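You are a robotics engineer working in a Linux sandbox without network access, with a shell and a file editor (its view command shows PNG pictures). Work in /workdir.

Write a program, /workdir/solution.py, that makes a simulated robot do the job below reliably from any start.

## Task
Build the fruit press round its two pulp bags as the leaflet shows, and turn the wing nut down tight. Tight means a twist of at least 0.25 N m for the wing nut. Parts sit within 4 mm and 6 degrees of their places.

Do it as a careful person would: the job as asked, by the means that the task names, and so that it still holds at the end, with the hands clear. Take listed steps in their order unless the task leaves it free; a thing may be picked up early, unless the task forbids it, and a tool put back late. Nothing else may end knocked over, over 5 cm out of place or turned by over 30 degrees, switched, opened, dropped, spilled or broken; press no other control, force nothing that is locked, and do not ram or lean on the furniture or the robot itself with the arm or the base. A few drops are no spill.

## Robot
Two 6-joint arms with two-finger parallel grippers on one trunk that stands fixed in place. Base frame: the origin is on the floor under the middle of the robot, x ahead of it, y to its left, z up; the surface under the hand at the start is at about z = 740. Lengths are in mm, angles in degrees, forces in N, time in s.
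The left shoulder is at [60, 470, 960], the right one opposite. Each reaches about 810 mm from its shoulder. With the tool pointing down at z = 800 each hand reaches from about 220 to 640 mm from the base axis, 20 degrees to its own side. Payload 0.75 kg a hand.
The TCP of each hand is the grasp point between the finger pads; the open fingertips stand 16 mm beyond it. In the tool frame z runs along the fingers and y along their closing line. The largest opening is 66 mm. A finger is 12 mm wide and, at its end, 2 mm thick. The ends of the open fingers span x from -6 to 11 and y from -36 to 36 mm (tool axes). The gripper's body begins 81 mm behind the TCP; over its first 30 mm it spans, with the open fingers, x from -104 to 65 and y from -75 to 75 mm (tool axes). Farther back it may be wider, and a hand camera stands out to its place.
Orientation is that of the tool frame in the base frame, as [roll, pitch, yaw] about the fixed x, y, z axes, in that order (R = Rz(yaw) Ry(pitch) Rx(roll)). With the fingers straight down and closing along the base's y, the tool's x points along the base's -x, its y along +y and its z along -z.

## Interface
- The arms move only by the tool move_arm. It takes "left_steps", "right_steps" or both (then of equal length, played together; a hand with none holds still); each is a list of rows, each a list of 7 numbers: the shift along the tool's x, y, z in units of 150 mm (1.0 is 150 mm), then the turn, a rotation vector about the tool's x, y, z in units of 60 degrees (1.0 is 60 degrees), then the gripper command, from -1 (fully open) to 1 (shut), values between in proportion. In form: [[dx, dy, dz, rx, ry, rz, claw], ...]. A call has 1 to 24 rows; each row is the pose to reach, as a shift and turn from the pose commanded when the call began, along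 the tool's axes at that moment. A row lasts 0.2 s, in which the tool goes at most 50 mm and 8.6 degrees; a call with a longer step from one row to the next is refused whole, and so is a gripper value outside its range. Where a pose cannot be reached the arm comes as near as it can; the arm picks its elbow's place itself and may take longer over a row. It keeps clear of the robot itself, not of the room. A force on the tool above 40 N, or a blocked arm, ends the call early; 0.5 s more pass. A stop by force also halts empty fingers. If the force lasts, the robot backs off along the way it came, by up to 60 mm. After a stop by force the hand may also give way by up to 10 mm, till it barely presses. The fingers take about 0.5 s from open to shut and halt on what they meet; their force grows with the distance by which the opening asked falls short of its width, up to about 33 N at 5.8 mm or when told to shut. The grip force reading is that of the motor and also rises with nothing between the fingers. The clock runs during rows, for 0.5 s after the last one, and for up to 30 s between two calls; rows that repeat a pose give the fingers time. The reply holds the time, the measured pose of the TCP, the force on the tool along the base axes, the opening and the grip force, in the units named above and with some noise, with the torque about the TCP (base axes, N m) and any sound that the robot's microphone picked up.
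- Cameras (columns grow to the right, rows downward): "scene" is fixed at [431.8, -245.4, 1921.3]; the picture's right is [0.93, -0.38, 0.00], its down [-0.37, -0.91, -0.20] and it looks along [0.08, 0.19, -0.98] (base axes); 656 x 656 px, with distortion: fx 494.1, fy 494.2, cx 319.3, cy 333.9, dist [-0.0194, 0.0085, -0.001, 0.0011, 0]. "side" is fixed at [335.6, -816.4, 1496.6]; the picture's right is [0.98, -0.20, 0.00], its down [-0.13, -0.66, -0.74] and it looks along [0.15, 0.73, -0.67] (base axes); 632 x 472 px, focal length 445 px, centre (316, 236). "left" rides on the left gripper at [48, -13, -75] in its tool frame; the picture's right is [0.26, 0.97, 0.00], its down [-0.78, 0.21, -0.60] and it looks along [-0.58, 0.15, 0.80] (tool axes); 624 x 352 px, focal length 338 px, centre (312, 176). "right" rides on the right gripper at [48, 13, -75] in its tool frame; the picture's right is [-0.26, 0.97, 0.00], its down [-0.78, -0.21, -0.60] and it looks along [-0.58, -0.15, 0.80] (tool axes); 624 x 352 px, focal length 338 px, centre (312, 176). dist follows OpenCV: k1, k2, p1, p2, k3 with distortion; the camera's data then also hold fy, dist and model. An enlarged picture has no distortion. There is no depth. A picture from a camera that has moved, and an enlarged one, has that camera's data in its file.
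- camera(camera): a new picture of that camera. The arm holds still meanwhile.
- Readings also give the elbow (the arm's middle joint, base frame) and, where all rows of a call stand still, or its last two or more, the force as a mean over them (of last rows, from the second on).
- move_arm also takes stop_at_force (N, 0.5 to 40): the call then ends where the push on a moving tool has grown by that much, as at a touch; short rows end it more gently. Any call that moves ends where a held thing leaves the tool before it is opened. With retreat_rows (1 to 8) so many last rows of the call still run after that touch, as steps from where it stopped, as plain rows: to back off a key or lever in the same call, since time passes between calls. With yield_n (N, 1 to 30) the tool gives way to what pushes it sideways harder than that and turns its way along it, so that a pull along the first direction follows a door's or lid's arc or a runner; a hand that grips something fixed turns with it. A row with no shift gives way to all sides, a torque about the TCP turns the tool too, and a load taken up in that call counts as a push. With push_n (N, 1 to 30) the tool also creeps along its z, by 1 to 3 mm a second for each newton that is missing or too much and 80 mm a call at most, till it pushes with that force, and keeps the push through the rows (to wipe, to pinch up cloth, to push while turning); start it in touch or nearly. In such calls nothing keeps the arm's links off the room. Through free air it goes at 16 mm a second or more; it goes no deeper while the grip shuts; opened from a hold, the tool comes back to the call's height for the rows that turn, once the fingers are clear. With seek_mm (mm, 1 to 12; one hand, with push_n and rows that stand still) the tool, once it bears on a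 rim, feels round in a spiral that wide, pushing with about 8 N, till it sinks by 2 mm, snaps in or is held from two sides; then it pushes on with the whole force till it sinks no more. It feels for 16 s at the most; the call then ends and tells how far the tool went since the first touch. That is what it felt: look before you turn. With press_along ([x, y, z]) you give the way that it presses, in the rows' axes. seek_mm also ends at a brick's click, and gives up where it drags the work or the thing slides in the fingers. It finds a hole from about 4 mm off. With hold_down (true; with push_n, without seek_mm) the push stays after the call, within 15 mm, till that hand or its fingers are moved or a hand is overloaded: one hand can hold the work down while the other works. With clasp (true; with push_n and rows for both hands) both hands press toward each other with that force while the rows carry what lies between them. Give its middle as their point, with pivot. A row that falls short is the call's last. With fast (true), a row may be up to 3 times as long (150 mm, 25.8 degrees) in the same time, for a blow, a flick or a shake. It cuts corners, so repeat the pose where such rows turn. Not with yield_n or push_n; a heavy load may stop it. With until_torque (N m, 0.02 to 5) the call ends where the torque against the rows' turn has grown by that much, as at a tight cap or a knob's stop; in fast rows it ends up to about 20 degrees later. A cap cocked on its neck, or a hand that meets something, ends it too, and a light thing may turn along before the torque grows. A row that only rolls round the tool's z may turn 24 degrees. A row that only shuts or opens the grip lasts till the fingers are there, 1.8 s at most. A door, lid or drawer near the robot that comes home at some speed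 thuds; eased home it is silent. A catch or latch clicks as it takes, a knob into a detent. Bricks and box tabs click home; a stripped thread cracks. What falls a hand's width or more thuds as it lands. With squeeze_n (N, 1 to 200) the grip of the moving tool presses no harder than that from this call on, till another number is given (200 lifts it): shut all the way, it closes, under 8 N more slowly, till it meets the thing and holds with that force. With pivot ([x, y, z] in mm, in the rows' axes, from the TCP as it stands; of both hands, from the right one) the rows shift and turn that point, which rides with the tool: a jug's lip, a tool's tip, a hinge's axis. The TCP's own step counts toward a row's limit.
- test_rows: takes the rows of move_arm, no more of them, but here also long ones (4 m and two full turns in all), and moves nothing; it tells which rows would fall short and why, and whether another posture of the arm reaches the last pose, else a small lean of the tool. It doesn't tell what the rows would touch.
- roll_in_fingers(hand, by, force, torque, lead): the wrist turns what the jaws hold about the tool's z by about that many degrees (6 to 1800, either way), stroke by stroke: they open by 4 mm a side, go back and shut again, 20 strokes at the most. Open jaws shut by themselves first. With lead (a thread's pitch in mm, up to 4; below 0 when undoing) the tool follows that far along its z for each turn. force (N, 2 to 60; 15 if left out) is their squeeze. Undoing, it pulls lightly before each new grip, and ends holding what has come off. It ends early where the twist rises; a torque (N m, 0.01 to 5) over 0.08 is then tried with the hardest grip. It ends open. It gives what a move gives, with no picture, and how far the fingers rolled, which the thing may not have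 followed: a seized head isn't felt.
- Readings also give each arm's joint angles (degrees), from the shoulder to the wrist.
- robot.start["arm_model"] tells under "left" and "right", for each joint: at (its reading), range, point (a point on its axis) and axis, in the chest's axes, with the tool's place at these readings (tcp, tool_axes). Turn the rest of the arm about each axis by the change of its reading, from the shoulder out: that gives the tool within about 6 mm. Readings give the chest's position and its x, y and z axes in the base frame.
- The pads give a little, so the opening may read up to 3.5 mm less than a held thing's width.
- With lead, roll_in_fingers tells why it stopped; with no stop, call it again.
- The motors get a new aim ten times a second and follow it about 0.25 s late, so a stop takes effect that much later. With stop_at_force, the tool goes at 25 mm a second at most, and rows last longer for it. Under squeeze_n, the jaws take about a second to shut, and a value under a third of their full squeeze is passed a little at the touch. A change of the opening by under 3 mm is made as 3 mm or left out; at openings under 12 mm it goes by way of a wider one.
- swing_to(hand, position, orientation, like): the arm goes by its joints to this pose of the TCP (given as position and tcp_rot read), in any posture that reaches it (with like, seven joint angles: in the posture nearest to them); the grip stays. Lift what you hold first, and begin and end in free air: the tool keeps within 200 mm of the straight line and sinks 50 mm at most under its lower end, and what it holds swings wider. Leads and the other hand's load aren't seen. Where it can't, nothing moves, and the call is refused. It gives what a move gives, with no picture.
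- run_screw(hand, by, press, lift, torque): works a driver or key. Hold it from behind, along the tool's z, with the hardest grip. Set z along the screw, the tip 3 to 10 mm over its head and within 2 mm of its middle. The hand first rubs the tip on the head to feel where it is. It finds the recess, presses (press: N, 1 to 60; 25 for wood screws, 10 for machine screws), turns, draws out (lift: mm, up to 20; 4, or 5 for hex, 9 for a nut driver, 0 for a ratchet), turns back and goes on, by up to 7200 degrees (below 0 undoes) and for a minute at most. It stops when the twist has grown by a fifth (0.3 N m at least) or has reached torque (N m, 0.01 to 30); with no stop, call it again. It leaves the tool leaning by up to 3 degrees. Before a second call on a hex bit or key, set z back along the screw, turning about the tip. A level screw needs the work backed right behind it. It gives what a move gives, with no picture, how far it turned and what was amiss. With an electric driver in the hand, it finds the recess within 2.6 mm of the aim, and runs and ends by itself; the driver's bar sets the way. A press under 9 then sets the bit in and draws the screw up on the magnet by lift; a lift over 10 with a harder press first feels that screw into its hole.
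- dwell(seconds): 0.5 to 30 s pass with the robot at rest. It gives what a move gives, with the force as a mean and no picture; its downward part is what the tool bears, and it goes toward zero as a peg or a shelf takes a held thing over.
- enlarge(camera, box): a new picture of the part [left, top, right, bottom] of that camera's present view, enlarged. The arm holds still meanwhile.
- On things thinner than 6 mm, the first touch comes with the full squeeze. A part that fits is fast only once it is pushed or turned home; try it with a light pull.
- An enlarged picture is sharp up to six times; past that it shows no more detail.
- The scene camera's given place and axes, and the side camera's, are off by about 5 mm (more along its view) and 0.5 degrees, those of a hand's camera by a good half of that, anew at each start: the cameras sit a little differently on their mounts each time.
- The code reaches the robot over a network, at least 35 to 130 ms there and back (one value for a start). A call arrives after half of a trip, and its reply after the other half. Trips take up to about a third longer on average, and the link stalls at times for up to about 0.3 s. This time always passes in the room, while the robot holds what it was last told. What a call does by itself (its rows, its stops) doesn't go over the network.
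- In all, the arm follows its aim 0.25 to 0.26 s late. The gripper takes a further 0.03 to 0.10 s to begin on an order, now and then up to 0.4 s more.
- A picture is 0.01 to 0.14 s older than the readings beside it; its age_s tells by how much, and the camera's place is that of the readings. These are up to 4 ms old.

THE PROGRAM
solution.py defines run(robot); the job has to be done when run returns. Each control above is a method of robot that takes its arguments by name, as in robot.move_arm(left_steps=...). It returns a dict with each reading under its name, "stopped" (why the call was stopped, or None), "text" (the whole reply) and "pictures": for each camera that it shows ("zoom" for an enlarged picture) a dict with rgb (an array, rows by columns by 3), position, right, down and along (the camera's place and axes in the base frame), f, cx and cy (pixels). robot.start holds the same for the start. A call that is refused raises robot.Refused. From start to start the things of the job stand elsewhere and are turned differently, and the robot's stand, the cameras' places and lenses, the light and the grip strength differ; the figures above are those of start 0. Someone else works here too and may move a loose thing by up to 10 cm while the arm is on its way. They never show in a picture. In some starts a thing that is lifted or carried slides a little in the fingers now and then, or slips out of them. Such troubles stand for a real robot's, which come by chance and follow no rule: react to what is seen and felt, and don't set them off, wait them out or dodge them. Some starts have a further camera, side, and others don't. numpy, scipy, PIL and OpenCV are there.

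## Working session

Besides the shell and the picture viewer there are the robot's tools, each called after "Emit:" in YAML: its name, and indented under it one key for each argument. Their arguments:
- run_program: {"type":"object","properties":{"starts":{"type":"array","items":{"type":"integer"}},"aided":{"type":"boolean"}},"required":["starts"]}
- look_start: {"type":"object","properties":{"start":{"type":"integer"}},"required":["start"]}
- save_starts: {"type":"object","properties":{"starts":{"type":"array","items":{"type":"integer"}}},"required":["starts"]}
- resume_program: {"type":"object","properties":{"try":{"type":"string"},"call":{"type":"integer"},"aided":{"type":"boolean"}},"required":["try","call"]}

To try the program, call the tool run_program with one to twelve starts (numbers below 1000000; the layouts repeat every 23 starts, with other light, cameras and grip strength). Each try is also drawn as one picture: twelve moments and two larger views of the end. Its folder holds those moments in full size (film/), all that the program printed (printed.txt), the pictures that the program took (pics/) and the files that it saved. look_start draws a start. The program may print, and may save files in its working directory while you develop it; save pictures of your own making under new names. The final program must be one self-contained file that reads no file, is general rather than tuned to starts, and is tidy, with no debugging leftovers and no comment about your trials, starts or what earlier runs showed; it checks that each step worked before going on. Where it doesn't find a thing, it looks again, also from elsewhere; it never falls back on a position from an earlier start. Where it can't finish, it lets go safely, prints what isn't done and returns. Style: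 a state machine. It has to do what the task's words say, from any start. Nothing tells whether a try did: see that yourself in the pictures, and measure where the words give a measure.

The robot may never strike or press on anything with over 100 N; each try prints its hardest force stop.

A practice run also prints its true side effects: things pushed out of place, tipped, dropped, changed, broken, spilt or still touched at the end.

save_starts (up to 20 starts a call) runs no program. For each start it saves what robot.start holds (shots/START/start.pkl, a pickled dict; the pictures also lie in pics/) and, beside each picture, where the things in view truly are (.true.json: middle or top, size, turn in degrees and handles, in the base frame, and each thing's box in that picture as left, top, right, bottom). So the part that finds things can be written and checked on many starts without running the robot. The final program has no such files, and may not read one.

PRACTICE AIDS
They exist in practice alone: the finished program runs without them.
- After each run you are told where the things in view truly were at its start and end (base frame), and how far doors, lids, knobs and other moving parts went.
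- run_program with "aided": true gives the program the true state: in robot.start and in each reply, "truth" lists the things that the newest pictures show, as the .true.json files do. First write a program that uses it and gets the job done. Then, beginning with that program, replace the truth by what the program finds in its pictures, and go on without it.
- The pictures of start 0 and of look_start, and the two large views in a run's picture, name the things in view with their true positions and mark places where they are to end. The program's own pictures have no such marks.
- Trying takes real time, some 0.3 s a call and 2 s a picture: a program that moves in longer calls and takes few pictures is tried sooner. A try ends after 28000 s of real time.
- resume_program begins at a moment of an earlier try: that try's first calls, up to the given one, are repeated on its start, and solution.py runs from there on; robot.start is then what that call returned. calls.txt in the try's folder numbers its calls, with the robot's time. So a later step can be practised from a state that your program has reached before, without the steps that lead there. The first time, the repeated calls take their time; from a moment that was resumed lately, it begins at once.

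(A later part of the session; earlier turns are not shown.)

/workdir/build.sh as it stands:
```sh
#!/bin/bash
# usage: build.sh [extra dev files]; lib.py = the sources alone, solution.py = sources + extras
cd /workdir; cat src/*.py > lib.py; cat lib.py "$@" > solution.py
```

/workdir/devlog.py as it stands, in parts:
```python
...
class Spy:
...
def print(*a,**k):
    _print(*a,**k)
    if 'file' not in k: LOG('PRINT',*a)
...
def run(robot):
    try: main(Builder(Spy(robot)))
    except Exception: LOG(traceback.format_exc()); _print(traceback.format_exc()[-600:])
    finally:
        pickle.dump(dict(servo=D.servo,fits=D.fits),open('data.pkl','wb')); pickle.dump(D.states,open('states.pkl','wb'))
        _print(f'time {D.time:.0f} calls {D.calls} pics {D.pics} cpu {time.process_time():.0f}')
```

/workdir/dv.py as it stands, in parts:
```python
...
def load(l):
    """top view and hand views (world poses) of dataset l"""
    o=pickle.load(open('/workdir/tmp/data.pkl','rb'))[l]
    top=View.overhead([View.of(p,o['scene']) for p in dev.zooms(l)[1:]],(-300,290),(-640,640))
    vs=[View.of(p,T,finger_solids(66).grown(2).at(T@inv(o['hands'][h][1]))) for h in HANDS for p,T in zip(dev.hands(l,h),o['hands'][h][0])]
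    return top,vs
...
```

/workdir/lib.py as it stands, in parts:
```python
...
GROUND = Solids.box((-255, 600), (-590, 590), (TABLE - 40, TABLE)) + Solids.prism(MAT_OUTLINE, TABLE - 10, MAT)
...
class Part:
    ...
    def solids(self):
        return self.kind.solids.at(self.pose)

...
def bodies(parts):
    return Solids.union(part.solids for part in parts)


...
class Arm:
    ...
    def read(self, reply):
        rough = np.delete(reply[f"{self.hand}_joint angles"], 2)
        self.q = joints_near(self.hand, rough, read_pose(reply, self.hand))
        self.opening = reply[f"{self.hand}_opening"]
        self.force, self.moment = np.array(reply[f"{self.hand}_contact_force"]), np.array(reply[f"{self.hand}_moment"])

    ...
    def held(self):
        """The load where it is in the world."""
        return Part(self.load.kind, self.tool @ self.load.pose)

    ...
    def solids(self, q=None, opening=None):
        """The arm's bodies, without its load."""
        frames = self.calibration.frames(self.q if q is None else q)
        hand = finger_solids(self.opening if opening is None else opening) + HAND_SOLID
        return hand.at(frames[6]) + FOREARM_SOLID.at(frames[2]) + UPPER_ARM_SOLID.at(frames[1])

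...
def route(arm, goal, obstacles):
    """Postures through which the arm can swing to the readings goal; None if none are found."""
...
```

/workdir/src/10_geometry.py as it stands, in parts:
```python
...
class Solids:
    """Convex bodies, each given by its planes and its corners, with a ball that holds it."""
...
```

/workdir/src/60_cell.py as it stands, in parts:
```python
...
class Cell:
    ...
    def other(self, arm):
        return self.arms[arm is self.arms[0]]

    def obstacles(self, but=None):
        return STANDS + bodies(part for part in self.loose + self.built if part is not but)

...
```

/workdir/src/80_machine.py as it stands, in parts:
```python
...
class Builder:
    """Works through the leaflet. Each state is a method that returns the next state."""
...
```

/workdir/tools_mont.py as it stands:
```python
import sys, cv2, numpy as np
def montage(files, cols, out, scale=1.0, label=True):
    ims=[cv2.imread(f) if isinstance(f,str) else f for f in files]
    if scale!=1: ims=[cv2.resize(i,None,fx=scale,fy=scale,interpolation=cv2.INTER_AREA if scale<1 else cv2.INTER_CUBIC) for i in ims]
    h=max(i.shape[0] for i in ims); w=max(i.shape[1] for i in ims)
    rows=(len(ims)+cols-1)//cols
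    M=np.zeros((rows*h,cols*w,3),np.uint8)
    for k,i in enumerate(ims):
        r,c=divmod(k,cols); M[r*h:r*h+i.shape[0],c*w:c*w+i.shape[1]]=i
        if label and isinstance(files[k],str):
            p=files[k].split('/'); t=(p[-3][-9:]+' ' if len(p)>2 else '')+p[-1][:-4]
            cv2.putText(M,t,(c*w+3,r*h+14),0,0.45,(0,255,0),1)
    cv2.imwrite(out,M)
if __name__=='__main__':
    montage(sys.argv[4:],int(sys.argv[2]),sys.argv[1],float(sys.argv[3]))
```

```bash
cd /workdir && cat src/60_cell.py src/70_skills.py src/80_machine.py devlog.py
```

```text
# ---------------------------------------------------------------- the bench as the robot knows it

# Where the left camera looks at the bench from, and at what (base frame); the right one mirrors it.
LOOKOUTS = np.array([
    [(400, 170, 1090), (540, 20, 800)], [(500, 270, 1050), (540, 50, 790)], [(300, 120, 1030), (470, 40, 780)],
    [(400, 290, 1050), (370, 100, 755)], [(330, 260, 1050), (400, 420, 755)], [(470, 330, 1050), (610, 450, 755)],
    [(540, 400, 1030), (630, 220, 755)]], float)
UNKNOWN = Solids.box((-300, 400), (-620, 620), (TABLE, 890))


class Cell:
    """The two arms, the scene camera, and the parts that lie loose or are built in."""

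    def __init__(self, robot):
        self.robot, self.arms = robot, [Arm(robot, hand) for hand in HANDS]
        self.loose, self.built, self.scene = [], [], None

    def other(self, arm):
        return self.arms[arm is self.arms[0]]

    def obstacles(self, but=None):
        return STANDS + bodies(part for part in self.loose + self.built if part is not but)

    # Moving

    def go(self, arm, q, extra=Solids()):
        """Swings an arm to the readings q, clear of everything; tells whether there was a way."""
        other = self.other(arm)
        stops = route(arm, q, self.obstacles() + GROUND + extra + other.solids() + bodies([other.held] * bool(other.load)))
        for stop in stops or []:
            arm.swing(stop)
        return stops is not None

    def park(self, arm, extra=Solids()):
        if np.abs(arm.q - PARKED).max() > 4 and not self.go(arm, PARKED, extra):
            raise Trouble(f"the {arm.hand} arm has no way back")

    def travel(self, arm, q, later=(), extra=Solids()):
        """Swings an arm to the readings q; parks the other if it is in the way of this or of later postures."""
        other = self.other(arm)
        if arm.room(np.array([q, *later]), other.solids()).min() < 25 or not self.go(arm, q, extra):
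            self.park(other, extra)
            if not self.go(arm, q, extra):
                raise Trouble(f"the {arm.hand} arm finds no way to its work")

    # Looking

    def zoom(self, point, half, cover=Solids()):
        """An enlarged view from the scene camera that reaches half mm to each side of a point."""
        whole = self.robot.start["pictures"]["scene"]
        local = apply(inv(self.scene), point[None])[0] / [1, 1, whole["f"]]
        half, size = half / local[2], np.array(whole["rgb"].shape[1::-1])
        middle = np.clip(local[:2] / local[2] + (whole["cx"], whole["cy"]), half, size - half)
        picture = self.robot.enlarge(camera="scene", box=[*map(float, middle - half), *map(float, middle + half)])
        view = View.of(picture["pictures"]["zoom"], self.scene, cover)
        view.doubt = spread([0.6, 0.6, 1.5, 0.03, 0.03, 0.1])
        return view

    def find_press(self):
        """Clears the view and sets up the world frame."""
        for arm in self.arms:
            arm.swing(PARKED)
        height, width = self.robot.start["pictures"]["scene"]["rgb"].shape[:2]
        picture = self.robot.enlarge(camera="scene", box=[0, 0, width, height])["pictures"]["zoom"]
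        base = find_kit(picture)
        self.scene = base @ camera_pose(picture)
        for arm in self.arms:
            arm.calibration.base = base

    def overhead(self):
        tiles = [self.zoom(np.array([x, y, MAT]), 205) for y in (-420, -140, 140, 420) for x in (-130, 120)]
        top = View.overhead(tiles, (-300, 290), (-640, 640))
        before, top.doubt = top.T, spread([12, 12, 8, 0.5, 0.5, 0.6])
        if not locate_camera(top, bodies(self.built)):
            raise Trouble("the scene camera does not show the press clearly")
        self.scene = top.T @ inv(before) @ self.scene
        return top

    def look_round(self, arm, offset):
        """Views of the arm's half of the bench; each calibrates the arm further."""
        views, missed = [], []
        near = np.array(list(itertools.product((0, -35, -70), (0, 35, -35), (0, -30))), float)
        for eye, target in apply(arm.calibration.base, (LOOKOUTS + [offset, 0 * offset]) * [1, SIDE[arm.hand], 1]):
            q = viewpoint(arm, eye + near, target, lambda place: -np.linalg.norm(place - eye) / 25, self.obstacles() + UNKNOWN)
            if q is not None and self.go(arm, q, UNKNOWN):
                arm.glide(arm.calibration.tool(q) @ shift(4 * Z))
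                views.append(arm.picture())
                missed += [views[-1]] * (not arm.calibrate(views[-1], bodies(self.built)))
        self.park(arm, UNKNOWN)
        for view in missed:
            arm.calibrate(view, bodies(self.built))
        if len(arm.calibration.sightings) < 3:
            raise Trouble(f"the {arm.hand} camera does not show the press clearly")
        return views

    def survey(self, offset):
        """Finds all the loose parts anew; offset shifts the places that the hands look from."""
        for arm in self.arms:
            self.park(arm)
        top = self.overhead()
        views = [view for arm in self.arms for view in self.look_round(arm, offset)]
        finder = Finder(top, views, self.built)
        self.loose = [part for kind in KINDS
                      for part in finder.find(kind, kind.count - sum(part.kind is kind for part in self.built))]

    def watch(self, arm, points, cover, keep_off):
        """Brings an arm's camera to where it sees most of some points, well clear of keep_off."""
        target, elevations = points.mean(0), np.radians([25, 40, 55, 70])
        ways = (AROUND[:, None] * np.cos(elevations)[:, None] + np.outer(np.sin(elevations), Z)).reshape(-1, 3)

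        def worth(eye):
            return (12 * (1 - cover.hide(points, eye).mean()) - np.linalg.norm(eye - target) / 40
                    - 4 * abs(unit(eye - target)[2] - 0.7))

        q = viewpoint(arm, target + np.vstack([200 * ways, 260 * ways, 330 * ways]), target, worth, self.obstacles() + keep_off)
        if q is not None:
            arm.set_jaws(FULL_OPENING)
            if self.go(arm, q):
                arm.glide(arm.calibration.tool(q) @ shift(3 * Z))

    def press_views(self, part):
        """Views of a part at the press from all cameras that face it, placed by the fixed things in them."""
        cover, views = bodies(self.built + [part]), []
        for arm in self.arms:
            camera = arm.tool @ arm.calibration.mount
            if angle_between(camera[:3, 2], part.middle - camera[:3, 3]) < 60 and arm.q[1] > PARKED[1] + 5:
                views.append(arm.picture(self.other(arm).solids()))
                arm.calibrate(views[-1], cover)
        robot = Solids.union(arm.solids() for arm in self.arms).grown(2)
        if robot.hide(apply(part.pose, part.kind.outline), self.scene[:3, 3]).mean() < 0.85:
            views.append(self.zoom((part.middle + RING * Z) / 2, 125, robot))
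            locate_camera(views[-1], cover)
        return views

    def measure(self, part, views, frame, sigmas, cover, coarse=(4, 3, 2)):
        """The part as the views show it; beforehand it is known to within sigmas along a frame's axes."""
        kind = part.kind
        fit = Fit(kind.edges, part.pose, views, frame, spread(sigmas), cover, kind.core).solve(coarse, count=240, keep=3)
        return Part(kind, fit.pose, fit.quality)


# ---------------------------------------------------------------- handling parts

CLEAR_FIT = 0.42


def holds(arm):
    """Whether the jaws stand as wide as the part that they should hold."""
    return -6 < arm.opening - arm.width < 9


def check_hold(arm):
    if not holds(arm):
        kind = arm.load.kind
        arm.hold(None)
        raise Trouble(f"the {kind.name} is not in the {arm.hand} hand")


def take(cell, taking, cover):
    """From the outer end of its way in, an arm closes in on the part, looking as it goes, and grips it."""
    arm, part, views = taking.arm, taking.part, []
    guess, obstacles = Part(part.kind, part.pose), cell.obstacles(part)
    for offset in taking.way.shifts[::-1]:
        arm.glide(shift(offset) @ taking.tool)
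        views.append(arm.picture(cover))
        views[-1].doubt = Calibration.SCATTER
        seen = cell.measure(guess, views, shift(guess.middle), (4, 4, 3, 4, 4, 4), obstacles, (6, 4, 3, 2))
        if seen.quality < CLEAR_FIT:
            raise Trouble(f"the {part.kind.name} is not where it was")
        part.pose = guess.pose = seen.pose
    arm.glide(taking.tool, pace=10)
    arm.settle(taking.tool, PAD, 1.5, 2)
    grasp = inv(part.pose) @ arm.tool
    arm.set_jaws(0)
    arm.width = taking.width
    arm.hold(Part(part.kind, inv(grasp)))
    check_hold(arm)


def look_in_hand(cell, arm, grasp, cover=Solids()):
    """Finds how the load sits in the jaws, which may have squared it to a grasp."""
    view = arm.picture(cover)
    view.doubt = np.zeros((6, 6))
    guesses = [arm.held, Part(arm.load.kind, arm.tool @ inv(grasp))]
    seen = max((cell.measure(guess, [view], arm.tool @ shift(PAD), (2.5, 1.5, 2.5, 3, 5, 3), Solids()) for guess in guesses),
               key=lambda part: part.quality)
    arm.load.pose = inv(arm.tool) @ (seen if seen.quality > CLEAR_FIT else guesses[1]).pose


def back_off(cell, arm, liked, extra=Solids()):
    """Moves an arm, with its load, out of a tight spot."""
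    way = way_out(arm, arm.tool, arm.q, arm.opening, cell.obstacles() + extra, liked, arm.load)
    arm.glide(*(way.outward(arm.tool) if way else [shift(50 * unit(liked[0])) @ arm.tool]))


def pick(cell, taking):
    arm = taking.arm
    arm.set_jaws(taking.opening)
    cell.travel(arm, taking.way.q[-1], taking.way.q)
    take(cell, taking, cell.other(arm).solids())
    cell.loose.remove(taking.part)
    back_off(cell, arm, [Z])
    check_hold(arm)
    look_in_hand(cell, arm, taking.grasp)


def hand_over(cell, giver, q, taking):
    """The giver holds its load out at the readings q, and the other arm takes it."""
    taker = taking.arm
    if giver.room(q, taker.solids()) < 25:
        cell.park(taker)
    cell.travel(giver, q)
    giver.glide(giver.calibration.tool(q))
    check_hold(giver)
    taking.part.pose = giver.held.pose
    taker.set_jaws(taking.opening)
    if not cell.go(taker, taking.way.q[-1]):
        raise Trouble(f"the {taker.hand} arm finds no way to the other hand")
    take(cell, taking, giver.solids())
    giver.hold(None)
    giver.set_jaws(giver.width + 2 * STAND_OFF)
    back_off(cell, giver, backward(giver.tool)[1:], taker.solids() + taker.held.solids)
    check_hold(taker)
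    taker.glide(taker.tool)
    look_in_hand(cell, taker, taking.grasp, giver.solids())


def measure_load(cell, arm, sigmas):
    """Finds the load next to the press, so that the arm's readings tell where it is."""
    check_hold(arm)
    views = cell.press_views(arm.held)
    seen = cell.measure(arm.held, views, arm.tool @ shift(PAD), sigmas, STANDS + bodies(cell.built))
    if seen.quality < CLEAR_FIT:
        raise Trouble(f"the {seen.kind.name} does not show clearly in the hand")
    arm.load.pose = inv(arm.tool) @ seen.pose


def put(cell, arm, job, putting):
    """Sets the load into its place, trying again where it catches, and lets it go."""
    kind, other = job.kind, cell.other(arm)

    def tool_at(height, offset=0.0):
        return shift(height * Z + offset) @ putting.goal @ inv(arm.load.pose)

    sweep = [*putting.way_in.q, *putting.way_back.q]
    poised = Part(kind, shift(job.poised * Z) @ putting.goal)
    cell.travel(arm, putting.way_in.q[-1], sweep)
    edges = apply(poised.pose, kind.edges.points)
    cell.watch(other, edges[np.argsort(edges[:, 2])[:2 * len(edges) // 3]][::2],
               STANDS + bodies(cell.built) + arm.solids(arm.joints(tool_at(job.poised), sweep[0])),
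               Solids.union(arm.solids(q) for q in sweep) + poised.solids + arm.held.solids)
    arm.glide(tool_at(job.poised + 4, putting.way_in.shifts[1]))
    measure_load(cell, arm, (2.5, 2.5, 2.5, 2, 3, 2))
    arm.glide(tool_at(job.poised + 4, putting.way_in.shifts[0]), tool_at(job.poised + 4))
    foot = inv(putting.goal)[:3, :3] @ Z * -np.ptp(apply(putting.goal, kind.corners)[:, 2]) / 2
    for attempt in range(6):
        measure_load(cell, arm, (1.5, 1.5, 1.5, 1.5, 2, 1.5))
        dither = 0.4 * max(attempt - 1, 0) * heading(137 * attempt)
        arm.glide(tool_at(job.poised, dither))
        arm.settle(tool_at(job.poised, dither), apply(arm.load.pose, foot[None])[0], job.play)
        first = max(job.entry - 12, putting.drop)
        for height in np.linspace(first, putting.drop, 1 + int(np.ceil((first - putting.drop) / 45))):
            arm.glide(tool_at(height, dither), pace=7, free=False)
            caught = arm.miss(tool_at(height), PAD)[2] > 5
            if caught:
                break
        if not caught:
            break
        arm.glide(tool_at(job.poised + 4), free=False)
    else:
        raise Trouble(f"the {kind.name} does not go into its place")
    arm.hold(None)
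    arm.set_jaws(arm.width + 2 * LET_GO)
    arm.glide(*putting.way_back.outward(arm.tool))


def inspect(cell, job, goal):
    """The part as it sits near its goal."""
    part = Part(job.kind, goal)
    return cell.measure(part, cell.press_views(part), shift(part.middle), (3, 3, 5, 3, 3, 4), STANDS + bodies(cell.built),
                        (6, 4, 3, 2))


# ---------------------------------------------------------------- the state machine

class State(enum.Enum):
    START, SURVEY, CHOOSE, PICK, CARRY, HAND_OVER, PUT, CHECK, RECOVER, FINISH, END = range(11)


class Builder:
    """Works through the leaflet. Each state is a method that returns the next state."""

    def __init__(self, robot):
        self.cell, self.jobs = Cell(robot), list(LEAFLET)
        self.arm = self.plan = self.values = None
        self.surveys = self.passes = self.troubles = 0

    @property
    def job(self):
        return self.jobs[0]

    def run(self, state=State.START):
        while state is not State.END:
            try:
                state = getattr(self, state.name.lower())()
            except Trouble as trouble:
                print(f"{state.name}: {trouble}")
                self.troubles += 1
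                state = State.END if state is State.FINISH else State.RECOVER if self.troubles < 8 else State.FINISH

    def start(self):
        self.cell.find_press()
        return State.SURVEY

    def survey(self):
        self.cell.survey(30 * heading(137 * self.surveys) * bool(self.surveys))
        self.surveys += 1
        return State.CHOOSE

    def choose(self):
        cell, job = self.cell, self.job
        parts = [part for part in cell.loose if part.kind is job.kind]
        if not parts:
            raise Trouble(f"no {job.kind.name} is in view")
        self.values = {arm: job.values(arm, cell.obstacles()) for arm in cell.arms}
        self.plan = (plan_picking(cell.arms, parts, job, self.values, cell.obstacles, SQUARE)
                     or plan_picking(cell.arms, parts, job, self.values, cell.obstacles, ASKEW))
        if not self.plan:
            raise Trouble(f"no {job.kind.name} can be taken")
        return State.PICK

    def pick(self):
        self.arm, self.passes = self.plan.arm, 0
        pick(self.cell, self.plan)
        return State.CARRY

    def carry(self):
        arm, other, obstacles = self.arm, self.cell.other(self.arm), self.cell.obstacles()
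        self.plan = plan_putting(arm, arm.load, arm.width, self.job, obstacles)
        if not self.passes and (not self.plan or self.plan.score < self.values[other].max() - PASSING - 2):
            passing = plan_passing(arm, arm.load, arm.width, other, self.values[other], obstacles)
            if passing:
                self.plan = passing
                return State.HAND_OVER
        if not self.plan:
            raise Trouble(f"the {self.job.kind.name} cannot be set down as it is held")
        return State.PUT

    def hand_over(self):
        self.passes += 1
        hand_over(self.cell, self.arm, *self.plan)
        self.arm = self.cell.other(self.arm)
        return State.CARRY

    def put(self):
        put(self.cell, self.arm, self.job, self.plan)
        return State.CHECK

    def check(self):
        seen = inspect(self.cell, self.job, self.plan.goal)
        self.cell.built.append(Part(self.job.kind, self.plan.goal))
        self.jobs.pop(0)
        return State.CHOOSE if self.jobs else State.FINISH

    def recover(self):
        for arm in self.cell.arms:
            if arm.load:
                return State.FINISH
            if arm.room(arm.q, self.cell.obstacles() + GROUND) < 15:
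                arm.set_jaws(max(arm.opening, arm.width + 2 * LET_GO))
                back_off(self.cell, arm, backward(arm.tool))
        return State.SURVEY

    def finish(self):
        for arm in self.cell.arms:
            if not arm.load:
                self.cell.park(arm)
        print("not done: " + ", ".join(job.kind.name for job in self.jobs) if self.jobs else "the press is built")
        return State.END


def run(robot):
    Builder(robot).run()


# ======================================================================== development only
import pickle, time, os, traceback, sys
np.set_printoptions(precision=1, suppress=True, linewidth=250)
class D: log=None; pics=0; time=0; calls=0; servo=[]; n=0; fits=[]; robot=None; states={}
def LOG(*a):
    if D.log is None: D.log=open('log.txt','w',buffering=1)
    print(f'{D.time:6.1f} c{D.calls} cpu{time.process_time():.0f}',*a,file=D.log)
class Spy:
    def __init__(s,r): s.r=r; s.start=r.start; s.Refused=r.Refused
    def __getattr__(s,name):
        f=getattr(s.r,name)
        def g(**k):
            D.calls+=1; r=f(**k); D.time=r.get('time',D.time); D.reply=r
            if name in('camera','enlarge'):
                D.pics+=1
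                for p in r['pictures'].values(): p['index']=D.pics
            elif r.get('stopped'): LOG('STOPPED',name,r['stopped'])
            return r
        return g
def wrap(owner,name,after=None,before=None):
    f=owner[name] if isinstance(owner,dict) else getattr(owner,name)
    def g(*a,**k):
        b=before(*a,**k) if before else None
        r=f(*a,**k)
        if after: after(r,b,*a,**k)
        return r
    if isinstance(owner,dict): owner[name]=g
    else: setattr(owner,name,g)
_of=View.of.__func__
def _of2(cls,picture,*a,**k):
    v=_of(cls,picture,*a,**k); v.index=picture.get('index'); return v
View.of=classmethod(_of2)
def tile(view,part,guess,cover,size=300):
    d=np.linalg.norm(part.middle-view.eye); radius=np.linalg.norm(part.kind.corners,axis=1).max()+18
    k=max(size/(2*radius*view.focal/d),size/view.size[0]); c=np.clip(view.project(part.middle),np.minimum(size/2/k,view.size/2),np.maximum(view.size-size/2/k,view.size/2))
    M=np.array([[k,0,size/2-k*c[0]],[0,k,size/2-k*c[1]]])
    im=cv2.warpAffine((255*(np.clip(view.image[...,::-1]-12,0,255)/255)**.75).astype(np.uint8),M,(size,size))
    e=part.kind.edges.at(part.pose); L=PRESS_EDGES
    for e,col,cv in ((e,(0,255,0),cover+part.kind.core.at(part.pose)),(L,(255,128,0),cover.grown(-1)+part.solids)):
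        e=e[view.shown(e,cv)]
        for a,b in zip(view.project(e.points-.4*e.halves),view.project(e.points+.4*e.halves)):
            cv2.line(im,tuple(((M@[*a,1])*16).astype(int).tolist()),tuple(((M@[*b,1])*16).astype(int).tolist()),col,1,cv2.LINE_AA,4)
    cv2.putText(im,f'{D.n}/{getattr(view,"index","")} q{part.quality:.2f}',(3,14),0,.45,(255,255,255),1)
    return im
def _measured(r,b,cell,part,views,frame,sigmas,cover,*a):
    D.n+=1; who=sys._getframe(2).f_code.co_name
    LOG(f'  fit{D.n} {who} {part.kind.name} q{r.quality:.2f} views',[getattr(v,'index',None) for v in views],'d',twist(inv(frame)@r.pose@inv(part.pose)@frame),'at',r.middle)
    os.makedirs('fits',exist_ok=True)
    if views: cv2.imwrite(f'fits/{D.n:03d}.jpg',np.hstack([tile(v,r,part,cover) for v in views]),[1,88])
    D.fits.append(dict(n=D.n,who=who,kind=part.kind.name,guess=part.pose,pose=r.pose,q=r.quality,frame=frame,sigmas=sigmas,built=[(p.kind.name,p.pose) for p in cell.built],
        views=[dict(index=getattr(v,'index',None),T=v.T,doubt=v.doubt,q=getattr(v,'q',None),opening=getattr(v,'opening',None)) for v in views],arms=[(a.q,a.opening,a.tool) for a in cell.arms]))
wrap(Cell,'measure',_measured)
_refine=locate_camera
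def _located(r,T0,view,*a):
    LOG(f'    cam {getattr(view,"index","top")}',*((f'q{r.quality:.2f} n{r.count}',r.d[:3],r.d[3:].round(2).tolist()) if r else ['none']))
wrap(globals(),'locate_camera',_located)
def _lag(r,b,slack,aim,q,change,travel): pass
def _glided(r,q0,arm,*tools,**k):
    want=arm.joints(tools[-1],arm.q); aim=joints_near(arm.hand,arm.q,arm.aim)
    D.servo.append(dict(hand=arm.hand,q0=q0,want=want,aim=aim,q=arm.q,weight=arm.slack.weight,kind=arm.load and arm.load.kind.name,free=k.get('free',True),legs=len(tools),time=D.time,state=arm.slack.state.copy(),force=arm.force,op='glide'))
    foot=PAD if not arm.load else apply(arm.load.pose,arm.load.kind.corners)[np.argsort(apply(arm.held.pose,arm.load.kind.corners)[:,2])[:len(arm.load.kind.corners)//2]].mean(0)
    LOG(f'  glide {arm.hand[0]}{"" if k.get("free",True) else "*"} {np.linalg.norm(arm.tool[:3,3]-arm.calibration.tool(q0)[:3,3]):.0f}mm miss',arm.miss(tools[-1],foot),'F',arm.force.round(),f'open {arm.opening}')
wrap(Arm,'glide',_glided,lambda arm,*a,**k:arm.q.copy())
def _swung(r,q0,arm,q):
    D.servo.append(dict(hand=arm.hand,q0=q0,want=q,aim=joints_near(arm.hand,arm.q,arm.aim),q=arm.q,weight=arm.slack.weight,kind=arm.load and arm.load.kind.name,free=True,time=D.time,op='swing'))
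    LOG(f'  swing {arm.hand[0]}',q.round().astype(int),'err',arm.q-q)
wrap(Arm,'swing',_swung,lambda arm,*a:arm.q.copy())
wrap(Arm,'set_jaws',lambda r,b,arm,o,*a,**k:LOG(f'  jaws {arm.hand[0]} {o:.0f} -> {arm.opening} force',D.reply.get(arm.hand+'_finger_force')))
def _surveyed(r,b,cell,*a):
    LOG('survey',' '.join(f'{p.kind.name[:3]}{p.middle.round().astype(int).tolist()}q{p.quality*100:.0f}'.replace(', ',',') for p in cell.loose))
    for a in cell.arms: LOG('cal',a.hand,a.calibration.values[6:12],a.calibration.values[16:])
wrap(Cell,'survey',_surveyed)
def _finder(r,b,f,top,views,parts):
    D.finder=f
wrap(Finder,'__init__',_finder)
def _top(r,b,cell,*a):
    f=D.finder; im=(255*(np.clip(f.top.image[...,::-1]-12,0,255)/255)**.8).astype(np.uint8)
    for p in f.parts:
        e=p.kind.edges.at(p.pose); e=e[f.top.shown(e,p.kind.core.at(p.pose))]
        cv2.polylines(im,f.top.project(e.points[:,None]+e.halves[:,None]*[[.5],[-.5]]).round().astype(np.int32),False,(0,255,0),1)
    cv2.imwrite(f'survey{D.pics}.jpg',cv2.rotate(im,cv2.ROTATE_90_COUNTERCLOCKWISE))
    pickle.dump(dict(scene=cell.scene,pics=D.pics,built=[(p.kind.name,p.pose) for p in cell.built],loose=[(p.kind.name,p.pose,p.quality) for p in cell.loose],views=[dict(index=v.index,T=v.T,doubt=v.doubt,cover=(v.cover.planes,v.cover.corners)) for v in f.views[1:]]),open(f'survey{D.pics}.pkl','wb')); D.finder=None
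wrap(Cell,'survey',_top)
def describe(p):
    if isinstance(p,tuple): return 'pass '+describe(p[1])
    if isinstance(p,Taking): return f'take {p.part.kind.name}{p.part.middle.round()} {p.arm.hand} w{p.width:.0f} pad{apply(p.grasp,PAD[None])[0].round()} dir{p.tool[:3,2].round(2).tolist()} q{p.q.round()} way{p.way.shifts[1].round()} score {p.score:.1f} skew {np.linalg.norm(twist(inv(p.grasp)@p.approach)[3:]):.0f}'
    if isinstance(p,Putting): return f'put {p.goal[:3,3].round()} drop {p.drop} q{p.way_in.q[0].round()} in{p.way_in.shifts.round().tolist()} back{p.way_back.shifts[1].round()} score {p.score:.1f}'
    return str(p)
def snapshot(b):
    c=b.cell; P=lambda ps:[(p.kind.name,p.pose,p.quality) for p in ps]
    return dict(calls=D.calls,left=len(b.jobs),loose=P(c.loose),built=P(c.built),scene=c.scene,whole={k:(v[:,:,:0] if k=='rgb' else v) for k,v in c.robot.start['pictures']['scene'].items()},
        arms=[dict(aim=a.aim,q=a.q,claw=a.claw,opening=a.opening,width=a.width,cal=dict(a.calibration.__dict__),slack={k:np.copy(v) for k,v in a.slack.__dict__.items() if k!='hand'},load=a.load and P([a.load])[0]) for a in c.arms])
for _s in State:
    if _s is not State.END:
        def _before(b,_s=_s):
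            LOG(_s.name,b.jobs and b.job.kind.name,describe(b.plan) if _s.name in('PICK','HAND_OVER','PUT') else '')
            if b.cell.scene is not None: D.states[D.calls,_s.name]=snapshot(b)
        wrap(Builder,_s.name.lower(),None,_before)
_print=print
def print(*a,**k):
    _print(*a,**k)
    if 'file' not in k: LOG('PRINT',*a)
def main(builder): builder.run()
def run(robot):
    try: main(Builder(Spy(robot)))
    except Exception: LOG(traceback.format_exc()); _print(traceback.format_exc()[-600:])
    finally:
        pickle.dump(dict(servo=D.servo,fits=D.fits),open('data.pkl','wb')); pickle.dump(D.states,open('states.pkl','wb'))
        _print(f'time {D.time:.0f} calls {D.calls} pics {D.pics} cpu {time.process_time():.0f}')
```

```bash
cd /workdir && ./build.sh devlog.py && time python -c "
import solution as s, pickle, numpy as np
st=pickle.load(open('shots/0/start.pkl','rb'))
class R:
    start=st
    class Refused(Exception): pass
b=s.Builder(s.Spy(R()))
print([a.q for a in b.cell.arms])
"; cat dv.py | head -80; rm -f log.txt
```

```text
[array([52.5, 19.1, 74.6, -0.1, 87.2, 52.3]), array([60.3, 13.1, 70.2, -0. , 97.4, 60.1])]
import sys; sys.path.insert(0,'/workdir')
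import dev, pickle, time, glob, json
from lib import *
from tools_mont import montage
np.set_printoptions(precision=2,suppress=True,linewidth=200)
def read_pose(r,h): return pose(Rotation.from_euler('xyz',r[h+'_tcp_rot'],degrees=True).as_matrix(),r[h+'_position'])
def unshade(view):
    return np.ascontiguousarray(np.clip(view.image-12,0,255)[...,::-1].astype(np.uint8))
def draw(view,items,scale=2,cover=Solids(),gamma=.8):
    im=cv2.resize((255*(unshade(view)/255)**gamma).astype(np.uint8),None,fx=scale,fy=scale,interpolation=cv2.INTER_CUBIC)
    for it in items:
        e,col=it[:2]; e=e[view.shown(e,it[2] if len(it)>2 else cover)]
        for a,b in zip(view.project(e.points-.55*e.halves),view.project(e.points+.55*e.halves)):
            cv2.line(im,tuple((((a+.5)*scale-.5)*16).astype(int).tolist()),tuple((((b+.5)*scale-.5)*16).astype(int).tolist()),col,1,cv2.LINE_AA,4)
    return im
def dataset(l,verbose=False):
    Zs=dev.zooms(l); st=dev.start(l); t0=time.process_time()
    base=find_kit(Zs[0]); T0=base@camera_pose(Zs[0])
    top=View.overhead([View.of(p,T0) for p in Zs[1:]],(-300,290),(-640,640)); before=top.T
    f=locate_camera(top,spread([12,12,8,.5,.5,.6])); t1=time.process_time()
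    if verbose: print(l,'kit',twist(inv(base)),'scene',f.d,round(f.quality,2),round(t1-t0,1),'s')
    log=pickle.load(open(dev.rundir(l)+'/log.pkl','rb')); views={}; cal={}
    for h in HANDS:
        mount=inv(read_pose(st,h))@camera_pose(st['pictures'][h]); c=cal[h]=Calibration(h,base,mount); views[h]=[]; out=[]
        for p,e in zip(dev.hands(l,h),[e for e in log if e['h']==h]):
            q=joints_near(h,np.delete(e['r'][h+'_joint angles'],2),camera_pose(p)@inv(mount))
            T,cov=c.expect(q); v=View.of(p,T); 
            v.cover=finger_solids(66).grown(3).at(c.tool(q))
            f=locate_camera(v,cov); c.learn(q,v.T,f.information); v.q=q; v.cover=finger_solids(66).grown(2).at(v.T@inv(c.mount)); views[h].append(v)
            out.append(f'{f.quality:.2f}/{f.count:.0f}/{np.linalg.norm(f.d[:3]):.1f}')
        res=np.array([twist(inv(c.expect(v.q)[0])@v.T) for v in views[h]])
        if verbose: print('  ',h[0],' '.join(out),'res',np.abs(res[:,:3]).max().round(1),np.abs(res[:,3:]).max().round(2),'roll',c.values[11].round(1),'cam',c.values[16:].round(1),round(time.process_time()-t1,1),'s'); t1=time.process_time()
    return dict(base=base,top=top,views=views,cal=cal)

def shape_fit(build,params,items,rounds=6,slacks=(2,1.5,1,.8,.6,.5),sig=3.0,verbose=True):
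    """items: dicts(views, pose, frame(optional), cov, cover). build(p)->(edges, body). Fits params with each item's pose free."""
    p=dict(params); names=list(p); p0=np.array([p[n] for n in names],float)
    for it in range(rounds):
        slack=slacks[min(it,len(slacks)-1)]
        E0,body=build(p); dE=[]
        for n in names:
            for eps in (1e-4,-1e-4):
                E1=build({**p,n:p[n]+eps})[0]
                if len(E1)==len(E0): break
            dE.append((E1.points-E0.points)/eps)
        dE=np.array(dE); k=len(names); Hs=np.eye(k)/sig**2; gs=(p0-np.array([p[n] for n in names]))/sig**2; Q=[]
        for m in items:
            fr=m.get('frame'); 
            f=Fit(E0,m['pose'],m['views'],m['pose'] if fr is None else fr,m['cov'],m.get('cover',Solids()),body).refine((slack,slack,slack)); m['pose']=T=f.pose; Q.append(f.quality); m['q']=f.quality
            H=np.zeros((6+k,6+k)); g=np.zeros(6+k); H[:6,:6]=f.prior; F=f.frame
            pl=E0.at(T); cover=f.cover+f.body.at(T)
            for view in m['views']:
                s=view.shown(pl,cover)
                if s.sum()<3: continue
                e=pl[s]; normal,offset,weight=view.probe(e,slack)
                ray=(e.points-view.eye)@view.T[:3,:3]; scale=view.focal/ray[:,2]
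                push=np.c_[normal,-(normal*ray[:,:2]).sum(1)/ray[:,2]]@view.T[:3,:3].T*scale[:,None]
                Js=np.einsum('knj,nj->nk',dE[:,s]@T[:3,:3].T,push)
                pu,le=push@F[:3,:3],(e.points-F[:3,3])@F[:3,:3]
                J=np.hstack([pu,np.radians(np.cross(le,pu)),Js]); W=J.T*(weight/(.25+(.25*scale)**2)/4)
                H+=W@J; g+=W@offset
            A=np.linalg.inv(H[:6,:6]); Hs+=H[6:,6:]-H[6:,:6]@A@H[:6,6:]; gs+=g[6:]-H[6:,:6]@A@g[:6]
        d=np.linalg.solve(Hs,gs)
        for n,x in zip(names,d): p[n]+=x
        if verbose and it in (0,rounds-1): print('q',np.mean(Q).round(3),' '.join(f'{n}={p[n]:.2f}'+(f'({s:.2f})' if s>.15 else '') for n,s in zip(names,np.sqrt(np.diag(np.linalg.inv(Hs))))))
    return p

def load(l):
    """top view and hand views (world poses) of dataset l"""
    o=pickle.load(open('/workdir/tmp/data.pkl','rb'))[l]
    top=View.overhead([View.of(p,o['scene']) for p in dev.zooms(l)[1:]],(-300,290),(-640,640))
    vs=[View.of(p,T,finger_solids(66).grown(2).at(T@inv(o['hands'][h][1]))) for h in HANDS for p,T in zip(dev.hands(l,h),o['hands'][h][0])]
    return top,vs
def crop(view,point,radius,size=300,items=(),cover=Solids()):
    d=np.linalg.norm(point-view.eye); c=view.project(np.asarray(point,float)); k=size/(2*radius*view.focal/d)
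    if not view.inside(c,5): return None
    M=np.array([[k,0,size/2-k*c[0]],[0,k,size/2-k*c[1]]]); im=cv2.warpAffine((255*(unshade(view)/255)**.75).astype(np.uint8),M,(size,size),flags=cv2.INTER_CUBIC)
    for it in items:
        e,col=it[:2]; e=e[view.shown(e,it[2] if len(it)>2 else cover)]
        for a,b in zip(view.project(e.points-.5*e.halves),view.project(e.points+.5*e.halves)):
real	0m0.787s
user	0m0.737s
sys	0m0.110s
```

View /workdir/start0/pics/000_scene.png

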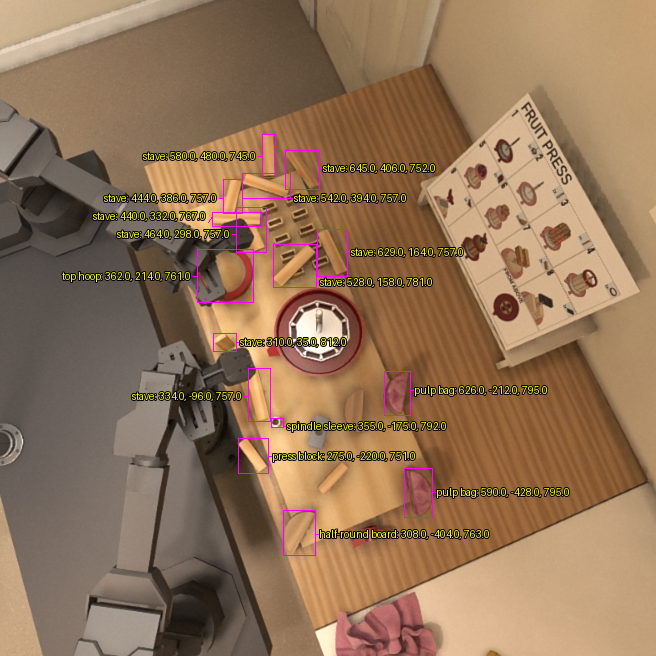

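```bash
cd /workdir && cat > tmp/m_first.py <<'E'
def main(b):
    b.jobs=b.jobs[:4]; b.troubles=5; b.run()
E
./build.sh devlog.py tmp/m_first.py
```

```text
(no output)
```

Emit:
run_program:
  starts: [0,3]

```text
start 0: the program ran to its end; ended at 6 s after 11 calls; force stops 0; side effects: none; picture: runs/013_start0/film.png
truly, at the start (base frame, mm): spindle sleeve middle [355.0, -175.0, 792.0], turned -90.0 degrees; stave middle [629.0, 164.0, 757.0], turned -179.0 degrees; stave middle [310.0, 35.0, 812.0], turned -79.0 degrees; stave middle [580.0, 480.0, 745.0], turned -64.0 degrees; stave middle [464.0, 298.0, 757.0], turned -128.0 degrees; stave middle [334.0, -96.0, 757.0], turned 175.0 degrees; stave middle [645.0, 406.0, 752.0], turned -169.0 degrees; stave middle [528.0, 158.0, 781.0], turned 128.0 degrees; stave middle [440.0, 332.0, 767.0], turned 64.0 degrees; stave middle [444.0, 386.0, 757.0], turned 144.0 degrees; stave middle [542.0, 394.0, 757.0], turned -85.0 degrees; top hoop middle [362.0, 214.0, 761.0], turned 9.0 degrees; pulp bag middle [626.0, -212.0, 795.0], turned 55.0 degrees; half-round board middle [308.0, -404.0, 763.0], turned 39.0 degrees; press block middle [275.0, -220.0, 751.0], turned -74.0 degrees; pulp bag middle [590.0, -428.0, 795.0], turned -102.0 degrees
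truly, at the end (base frame, mm): spindle sleeve middle [355.0, -175.0, 792.0], turned -90.0 degrees; stave middle [629.0, 164.0, 757.0], turned -179.0 degrees; stave middle [310.0, 35.0, 812.0], turned -79.0 degrees; stave middle [580.0, 480.0, 745.0], turned -64.0 degrees; stave middle [464.0, 298.0, 757.0], turned -128.0 degrees; stave middle [334.0, -96.0, 757.0], turned 175.0 degrees; stave middle [645.0, 406.0, 752.0], turned -169.0 degrees; stave middle [528.0, 158.0, 781.0], turned 128.0 degrees; stave middle [440.0, 332.0, 767.0], turned 64.0 degrees; stave middle [444.0, 386.0, 757.0], turned 144.0 degrees; stave middle [542.0, 394.0, 757.0], turned -85.0 degrees; top hoop middle [362.0, 214.0, 761.0], turned 9.0 degrees; pulp bag middle [626.0, -212.0, 795.0], turned 55.0 degrees; half-round board middle [308.0, -404.0, 763.0], turned 39.0 degrees; press block middle [275.0, -220.0, 751.0], turned -74.0 degrees; pulp bag middle [590.0, -428.0, 795.0], turned -102.0 degrees
^^^^
  File "solution.py", line 1696, in look_round
    if q is not None and self.go(arm, q, UNKNOWN):
                         ~~~~~~~^^^^^^^^^^^^^^^^^
  File "solution.py", line 1640, in go
    stops = route(arm, q, self.obstacles() + GROUND + extra + other.solids() + bodies([other.held] * bool(other.load)))
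                                                                                       ^^^^^^^^^^
  File "solution.py", line 1178, in held
    return Part(self.load.kind, self.tool @ self.load.pose)
                ^^^^^^^^^^^^^^
AttributeError: 'NoneType' object has no attribute 'kind'

time 5 calls 11 pics 9 cpu 2

start 3: the program ran to its end; ended at 6 s after 11 calls; force stops 0; side effects: none; picture: runs/013_start3/film.png
truly, at the start (base frame, mm): spindle sleeve middle [355.0, -75.0, 792.0], turned -90.0 degrees; stave middle [685.0, 263.0, 751.0], turned -180.0 degrees; stave middle [559.0, 264.0, 781.0], turned 145.0 degrees; stave middle [600.0, 472.0, 757.0], turned 176.0 degrees; stave middle [332.0, 161.0, 757.0], turned -23.0 degrees; stave middle [427.0, 433.0, 757.0], turned 169.0 degrees; stave middle [535.0, 592.0, 745.0], turned 10.0 degrees; stave middle [462.0, 538.0, 753.0], turned 90.0 degrees; stave middle [690.0, 329.0, 751.0], turned 0.0 degrees; stave middle [523.0, 464.0, 812.0], turned -55.0 degrees; stave middle [334.0, 99.0, 757.0], turned -27.0 degrees; top hoop middle [347.0, 305.0, 761.0], turned -31.0 degrees; pulp bag middle [647.0, -117.0, 793.0], turned 167.0 degrees; half-round board middle [497.0, -101.0, 763.0], turned 103.0 degrees; press block middle [645.0, -240.0, 762.0], turned 8.0 degrees; pulp bag middle [554.0, -287.0, 795.0], turned -91.0 degrees
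truly, at the end (base frame, mm): spindle sleeve middle [355.0, -75.0, 792.0], turned -90.0 degrees; stave middle [685.0, 263.0, 751.0], turned -180.0 degrees; stave middle [559.0, 264.0, 781.0], turned 145.0 degrees; stave middle [600.0, 472.0, 757.0], turned 176.0 degrees; stave middle [332.0, 161.0, 757.0], turned -23.0 degrees; stave middle [427.0, 433.0, 757.0], turned 169.0 degrees; stave middle [535.0, 592.0, 745.0], turned 10.0 degrees; stave middle [462.0, 538.0, 753.0], turned 90.0 degrees; stave middle [690.0, 329.0, 751.0], turned 0.0 degrees; stave middle [523.0, 464.0, 812.0], turned -55.0 degrees; stave middle [334.0, 99.0, 757.0], turned -27.0 degrees; top hoop middle [347.0, 305.0, 761.0], turned -31.0 degrees; pulp bag middle [647.0, -117.0, 793.0], turned 167.0 degrees; half-round board middle [497.0, -101.0, 763.0], turned 103.0 degrees; press block middle [645.0, -240.0, 762.0], turned 8.0 degrees; pulp bag middle [554.0, -287.0, 795.0], turned -91.0 degrees
^^^^
  File "solution.py", line 1696, in look_round
    if q is not None and self.go(arm, q, UNKNOWN):
                         ~~~~~~~^^^^^^^^^^^^^^^^^
  File "solution.py", line 1640, in go
    stops = route(arm, q, self.obstacles() + GROUND + extra + other.solids() + bodies([other.held] * bool(other.load)))
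                                                                                       ^^^^^^^^^^
  File "solution.py", line 1178, in held
    return Part(self.load.kind, self.tool @ self.load.pose)
                ^^^^^^^^^^^^^^
AttributeError: 'NoneType' object has no attribute 'kind'

time 5 calls 11 pics 9 cpu 2
```

```bash
cd /workdir && python - <<'E'
import re
p='src/60_cell.py'; s=open(p).read()
s=s.replace("""        other = self.other(arm)
        stops = route(arm, q, self.obstacles() + GROUND + extra + other.solids() + bodies([other.held] * bool(other.load)))
""","""        other = self.other(arm)
        extra = extra + other.solids() + (other.held.solids if other.load else Solids())
        stops = route(arm, q, self.obstacles() + GROUND + extra)
""")
open(p,'w').write(s)
E
cat tmp/p1.py; cat dev.py | head -40; ls tmp | head -80
```

```text
from dv import *
import sys
K={k.name:k for k in KINDS}
class R: pass
def setup(l):
    o=pickle.load(open('/workdir/tmp/data.pkl','rb'))[l]; r=R(); r.start=dev.start(l)
    arms=[Arm(r,h) for h in HANDS]
    for a in arms: c=o['hands'][a.hand][2]; a.calibration.base=c.base; a.calibration.values=c.values; a.q=PARKED.copy()
    loose=[Part(K[n],T,q) for n,T,q in pickle.load(open(f'tmp/parts{l}.pkl','rb')) if q>.5]
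    for p in loose: p.pose=shift(max(0,-GROUND.distance(p.points,5).min()-1)*Z)@p.pose
    return arms,loose
def one(l):
    arms,loose=setup(l); built=[]; out=f'{l}:'; t=time.process_time()
    for job in LEAFLET:
        parts=[p for p in loose if p.kind is job.kind]
        sur=lambda but:STANDS+bodies(p for p in loose+built if p is not but)
        V={a:job.values(a,sur(None)) for a in arms}; tk=None
        for tag,st,su in (('',SQUARE,sur),('~',ASKEW,sur),('!',ASKEW[:1],lambda but:sur(but).grown(-3))):
            if parts and not tk: tk=plan_picking(arms,parts,job,V,su,st); tg=tag
        if tk: loose.remove(tk.part); out+=f' {job.kind.name[:2]}{tk.arm.hand[0].upper()}{tg}{">"*tk.passed}{tk.score:.0f}'
        else: out+=f' {job.kind.name[:2]}'+('-FAIL' if parts else '?')+(''.join(a.hand[0] for a in arms if np.isfinite(job.values(a,sur(None))).any()) if parts else '')
        if not tk and parts and job.kind is STAVE and len(parts)<3: out+=str([(p.middle.round().tolist(),round(p.quality,2)) for p in parts]).replace('np.float64','')
        built.append(Part(job.kind,job.goal))
    return out+f' {time.process_time()-t:.0f}s'
if __name__=='__main__':
    for k in KINDS: t=time.process_time(); print(k.name,Grasps.of(k).poses.shape[:2],round(time.process_time()-t,2),end='; ')
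    print()
    from multiprocessing import Pool
    for o in Pool(2).imap(one,list(map(int,sys.argv[1:])) or range(23)): print(o)
import pickle, json, cv2, numpy as np
from tools_mont import montage
def start(s): return pickle.load(open(f'/workdir/shots/{s}/start.pkl','rb'))
def truth(s): return json.load(open(f'/workdir/shots/{s}/pics/000_scene.true.json'))['things']
def proj(p,X):
    X=np.asarray(X,float); d=X-np.asarray(p['position'])
    x=d@np.asarray(p['right']); y=d@np.asarray(p['down']); z=d@np.asarray(p['along'])
    x=x/z; y=y/z
    if 'dist' in p:
        k1,k2,p1,p2,k3=p['dist']; r2=x*x+y*y; g=1+k1*r2+k2*r2*r2+k3*r2**3
        x,y=x*g+2*p1*x*y+p2*(r2+2*x*x), y*g+p1*(r2+2*y*y)+2*p2*x*y
    return np.stack([p['f']*x+p['cx'],p.get('fy',p['f'])*y+p['cy']],-1)
def top(p,z=757,x0=200,x1=820,y0=-620,y1=680,res=1.0):
    xs=np.arange(x1,x0,-res); ys=np.arange(y1,y0,-res)
    X,Y=np.meshgrid(xs,ys,indexing='ij')
    uv=proj(p,np.stack([X,Y,np.full_like(X,z)],-1)).astype(np.float32)
    return cv2.remap(p['rgb'][...,::-1].copy(),uv[...,0]-.5,uv[...,1]-.5,cv2.INTER_CUBIC)
def loadpic(path):
    p=json.load(open(path[:-4]+'.json'))
    for k in ('position','right','down','along','dist'):
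        if k in p: p[k]=np.array(p[k],float)
    p['rgb']=cv2.imread(path)[...,::-1].copy()
    return p
def ray(p,u,v):
    d=np.asarray(p['along'])+np.asarray(p['right'])*(u-p['cx'])/p['f']+np.asarray(p['down'])*(v-p['cy'])/p.get('fy',p['f'])
    return np.asarray(p['position'],float), d/np.linalg.norm(d)
def tri(*obs):
    A=np.zeros((3,3)); b=np.zeros(3)
    for p,u,v in obs:
        o,d=ray(p,u,v); M=np.eye(3)-np.outer(d,d); A+=M; b+=M@o
    X=np.linalg.solve(A,b)
    return X.round(1),[round(float(np.linalg.norm(np.cross(X-ray(*o)[0],ray(*o)[1]))),1) for o in obs]
def onz(p,u,v,z):
    o,d=ray(p,u,v); return o+d*(z-o[2])/d[2]
import glob
def rundir(l): return glob.glob(f'/workdir/runs/00[67]_start{l}')[0]
def zooms(l): return [loadpic(f) for f in sorted(glob.glob(rundir(l)+'/pics/*_zoom.png'))]
def hands(l,h): return [loadpic(f) for f in sorted(glob.glob(rundir(l)+f'/pics/*_{h}.png'))][1:]
def mosaic(Z,z=757,x0=220,x1=820,y0=-560,y1=660,res=1.0):
    xs=np.arange(x1,x0,-res); ys=np.arange(y1,y0,-res)
G.pkl
V.pkl
V2.pkl
V3.pkl
a.png
an3.py
an3b.py
an4.py
an5.py
an6.py
b.png
cal.pkl
cal2.pkl
cal3.pkl
data.pkl
e0.png
e1.png
e2.png
e3.png
e4.png
e5.png
edges.py
f0.png
f1.png
f10.png
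f11.png
f12.png
f13.png
f14.png
f15.png
f16.png
f17.png
f18.png
f19.png
f2.png
f20.png
f21.png
f22.png
f3.png
f4.png
f5.png
f6.png
f7.png
f8.png
f9.png
fing_005_start0_left.png
fing_005_start0_right.png
fing_005_start23_left.png
fing_005_start23_right.png
fitk.py
g0.png
g1.png
g2.png
g3.png
g4.png
grip.py
log.pkl
m.png
m_first.py
mkdata.py
o1.txt
o2.txt
p1.py
p2.py
p3.py
parts0.pkl
parts1.pkl
parts10.pkl
parts11.pkl
parts12.pkl
parts13.pkl
parts14.pkl
parts15.pkl
parts16.pkl
parts17.pkl
parts18.pkl
parts19.pkl
parts2.pkl
parts20.pkl
parts21.pkl
```

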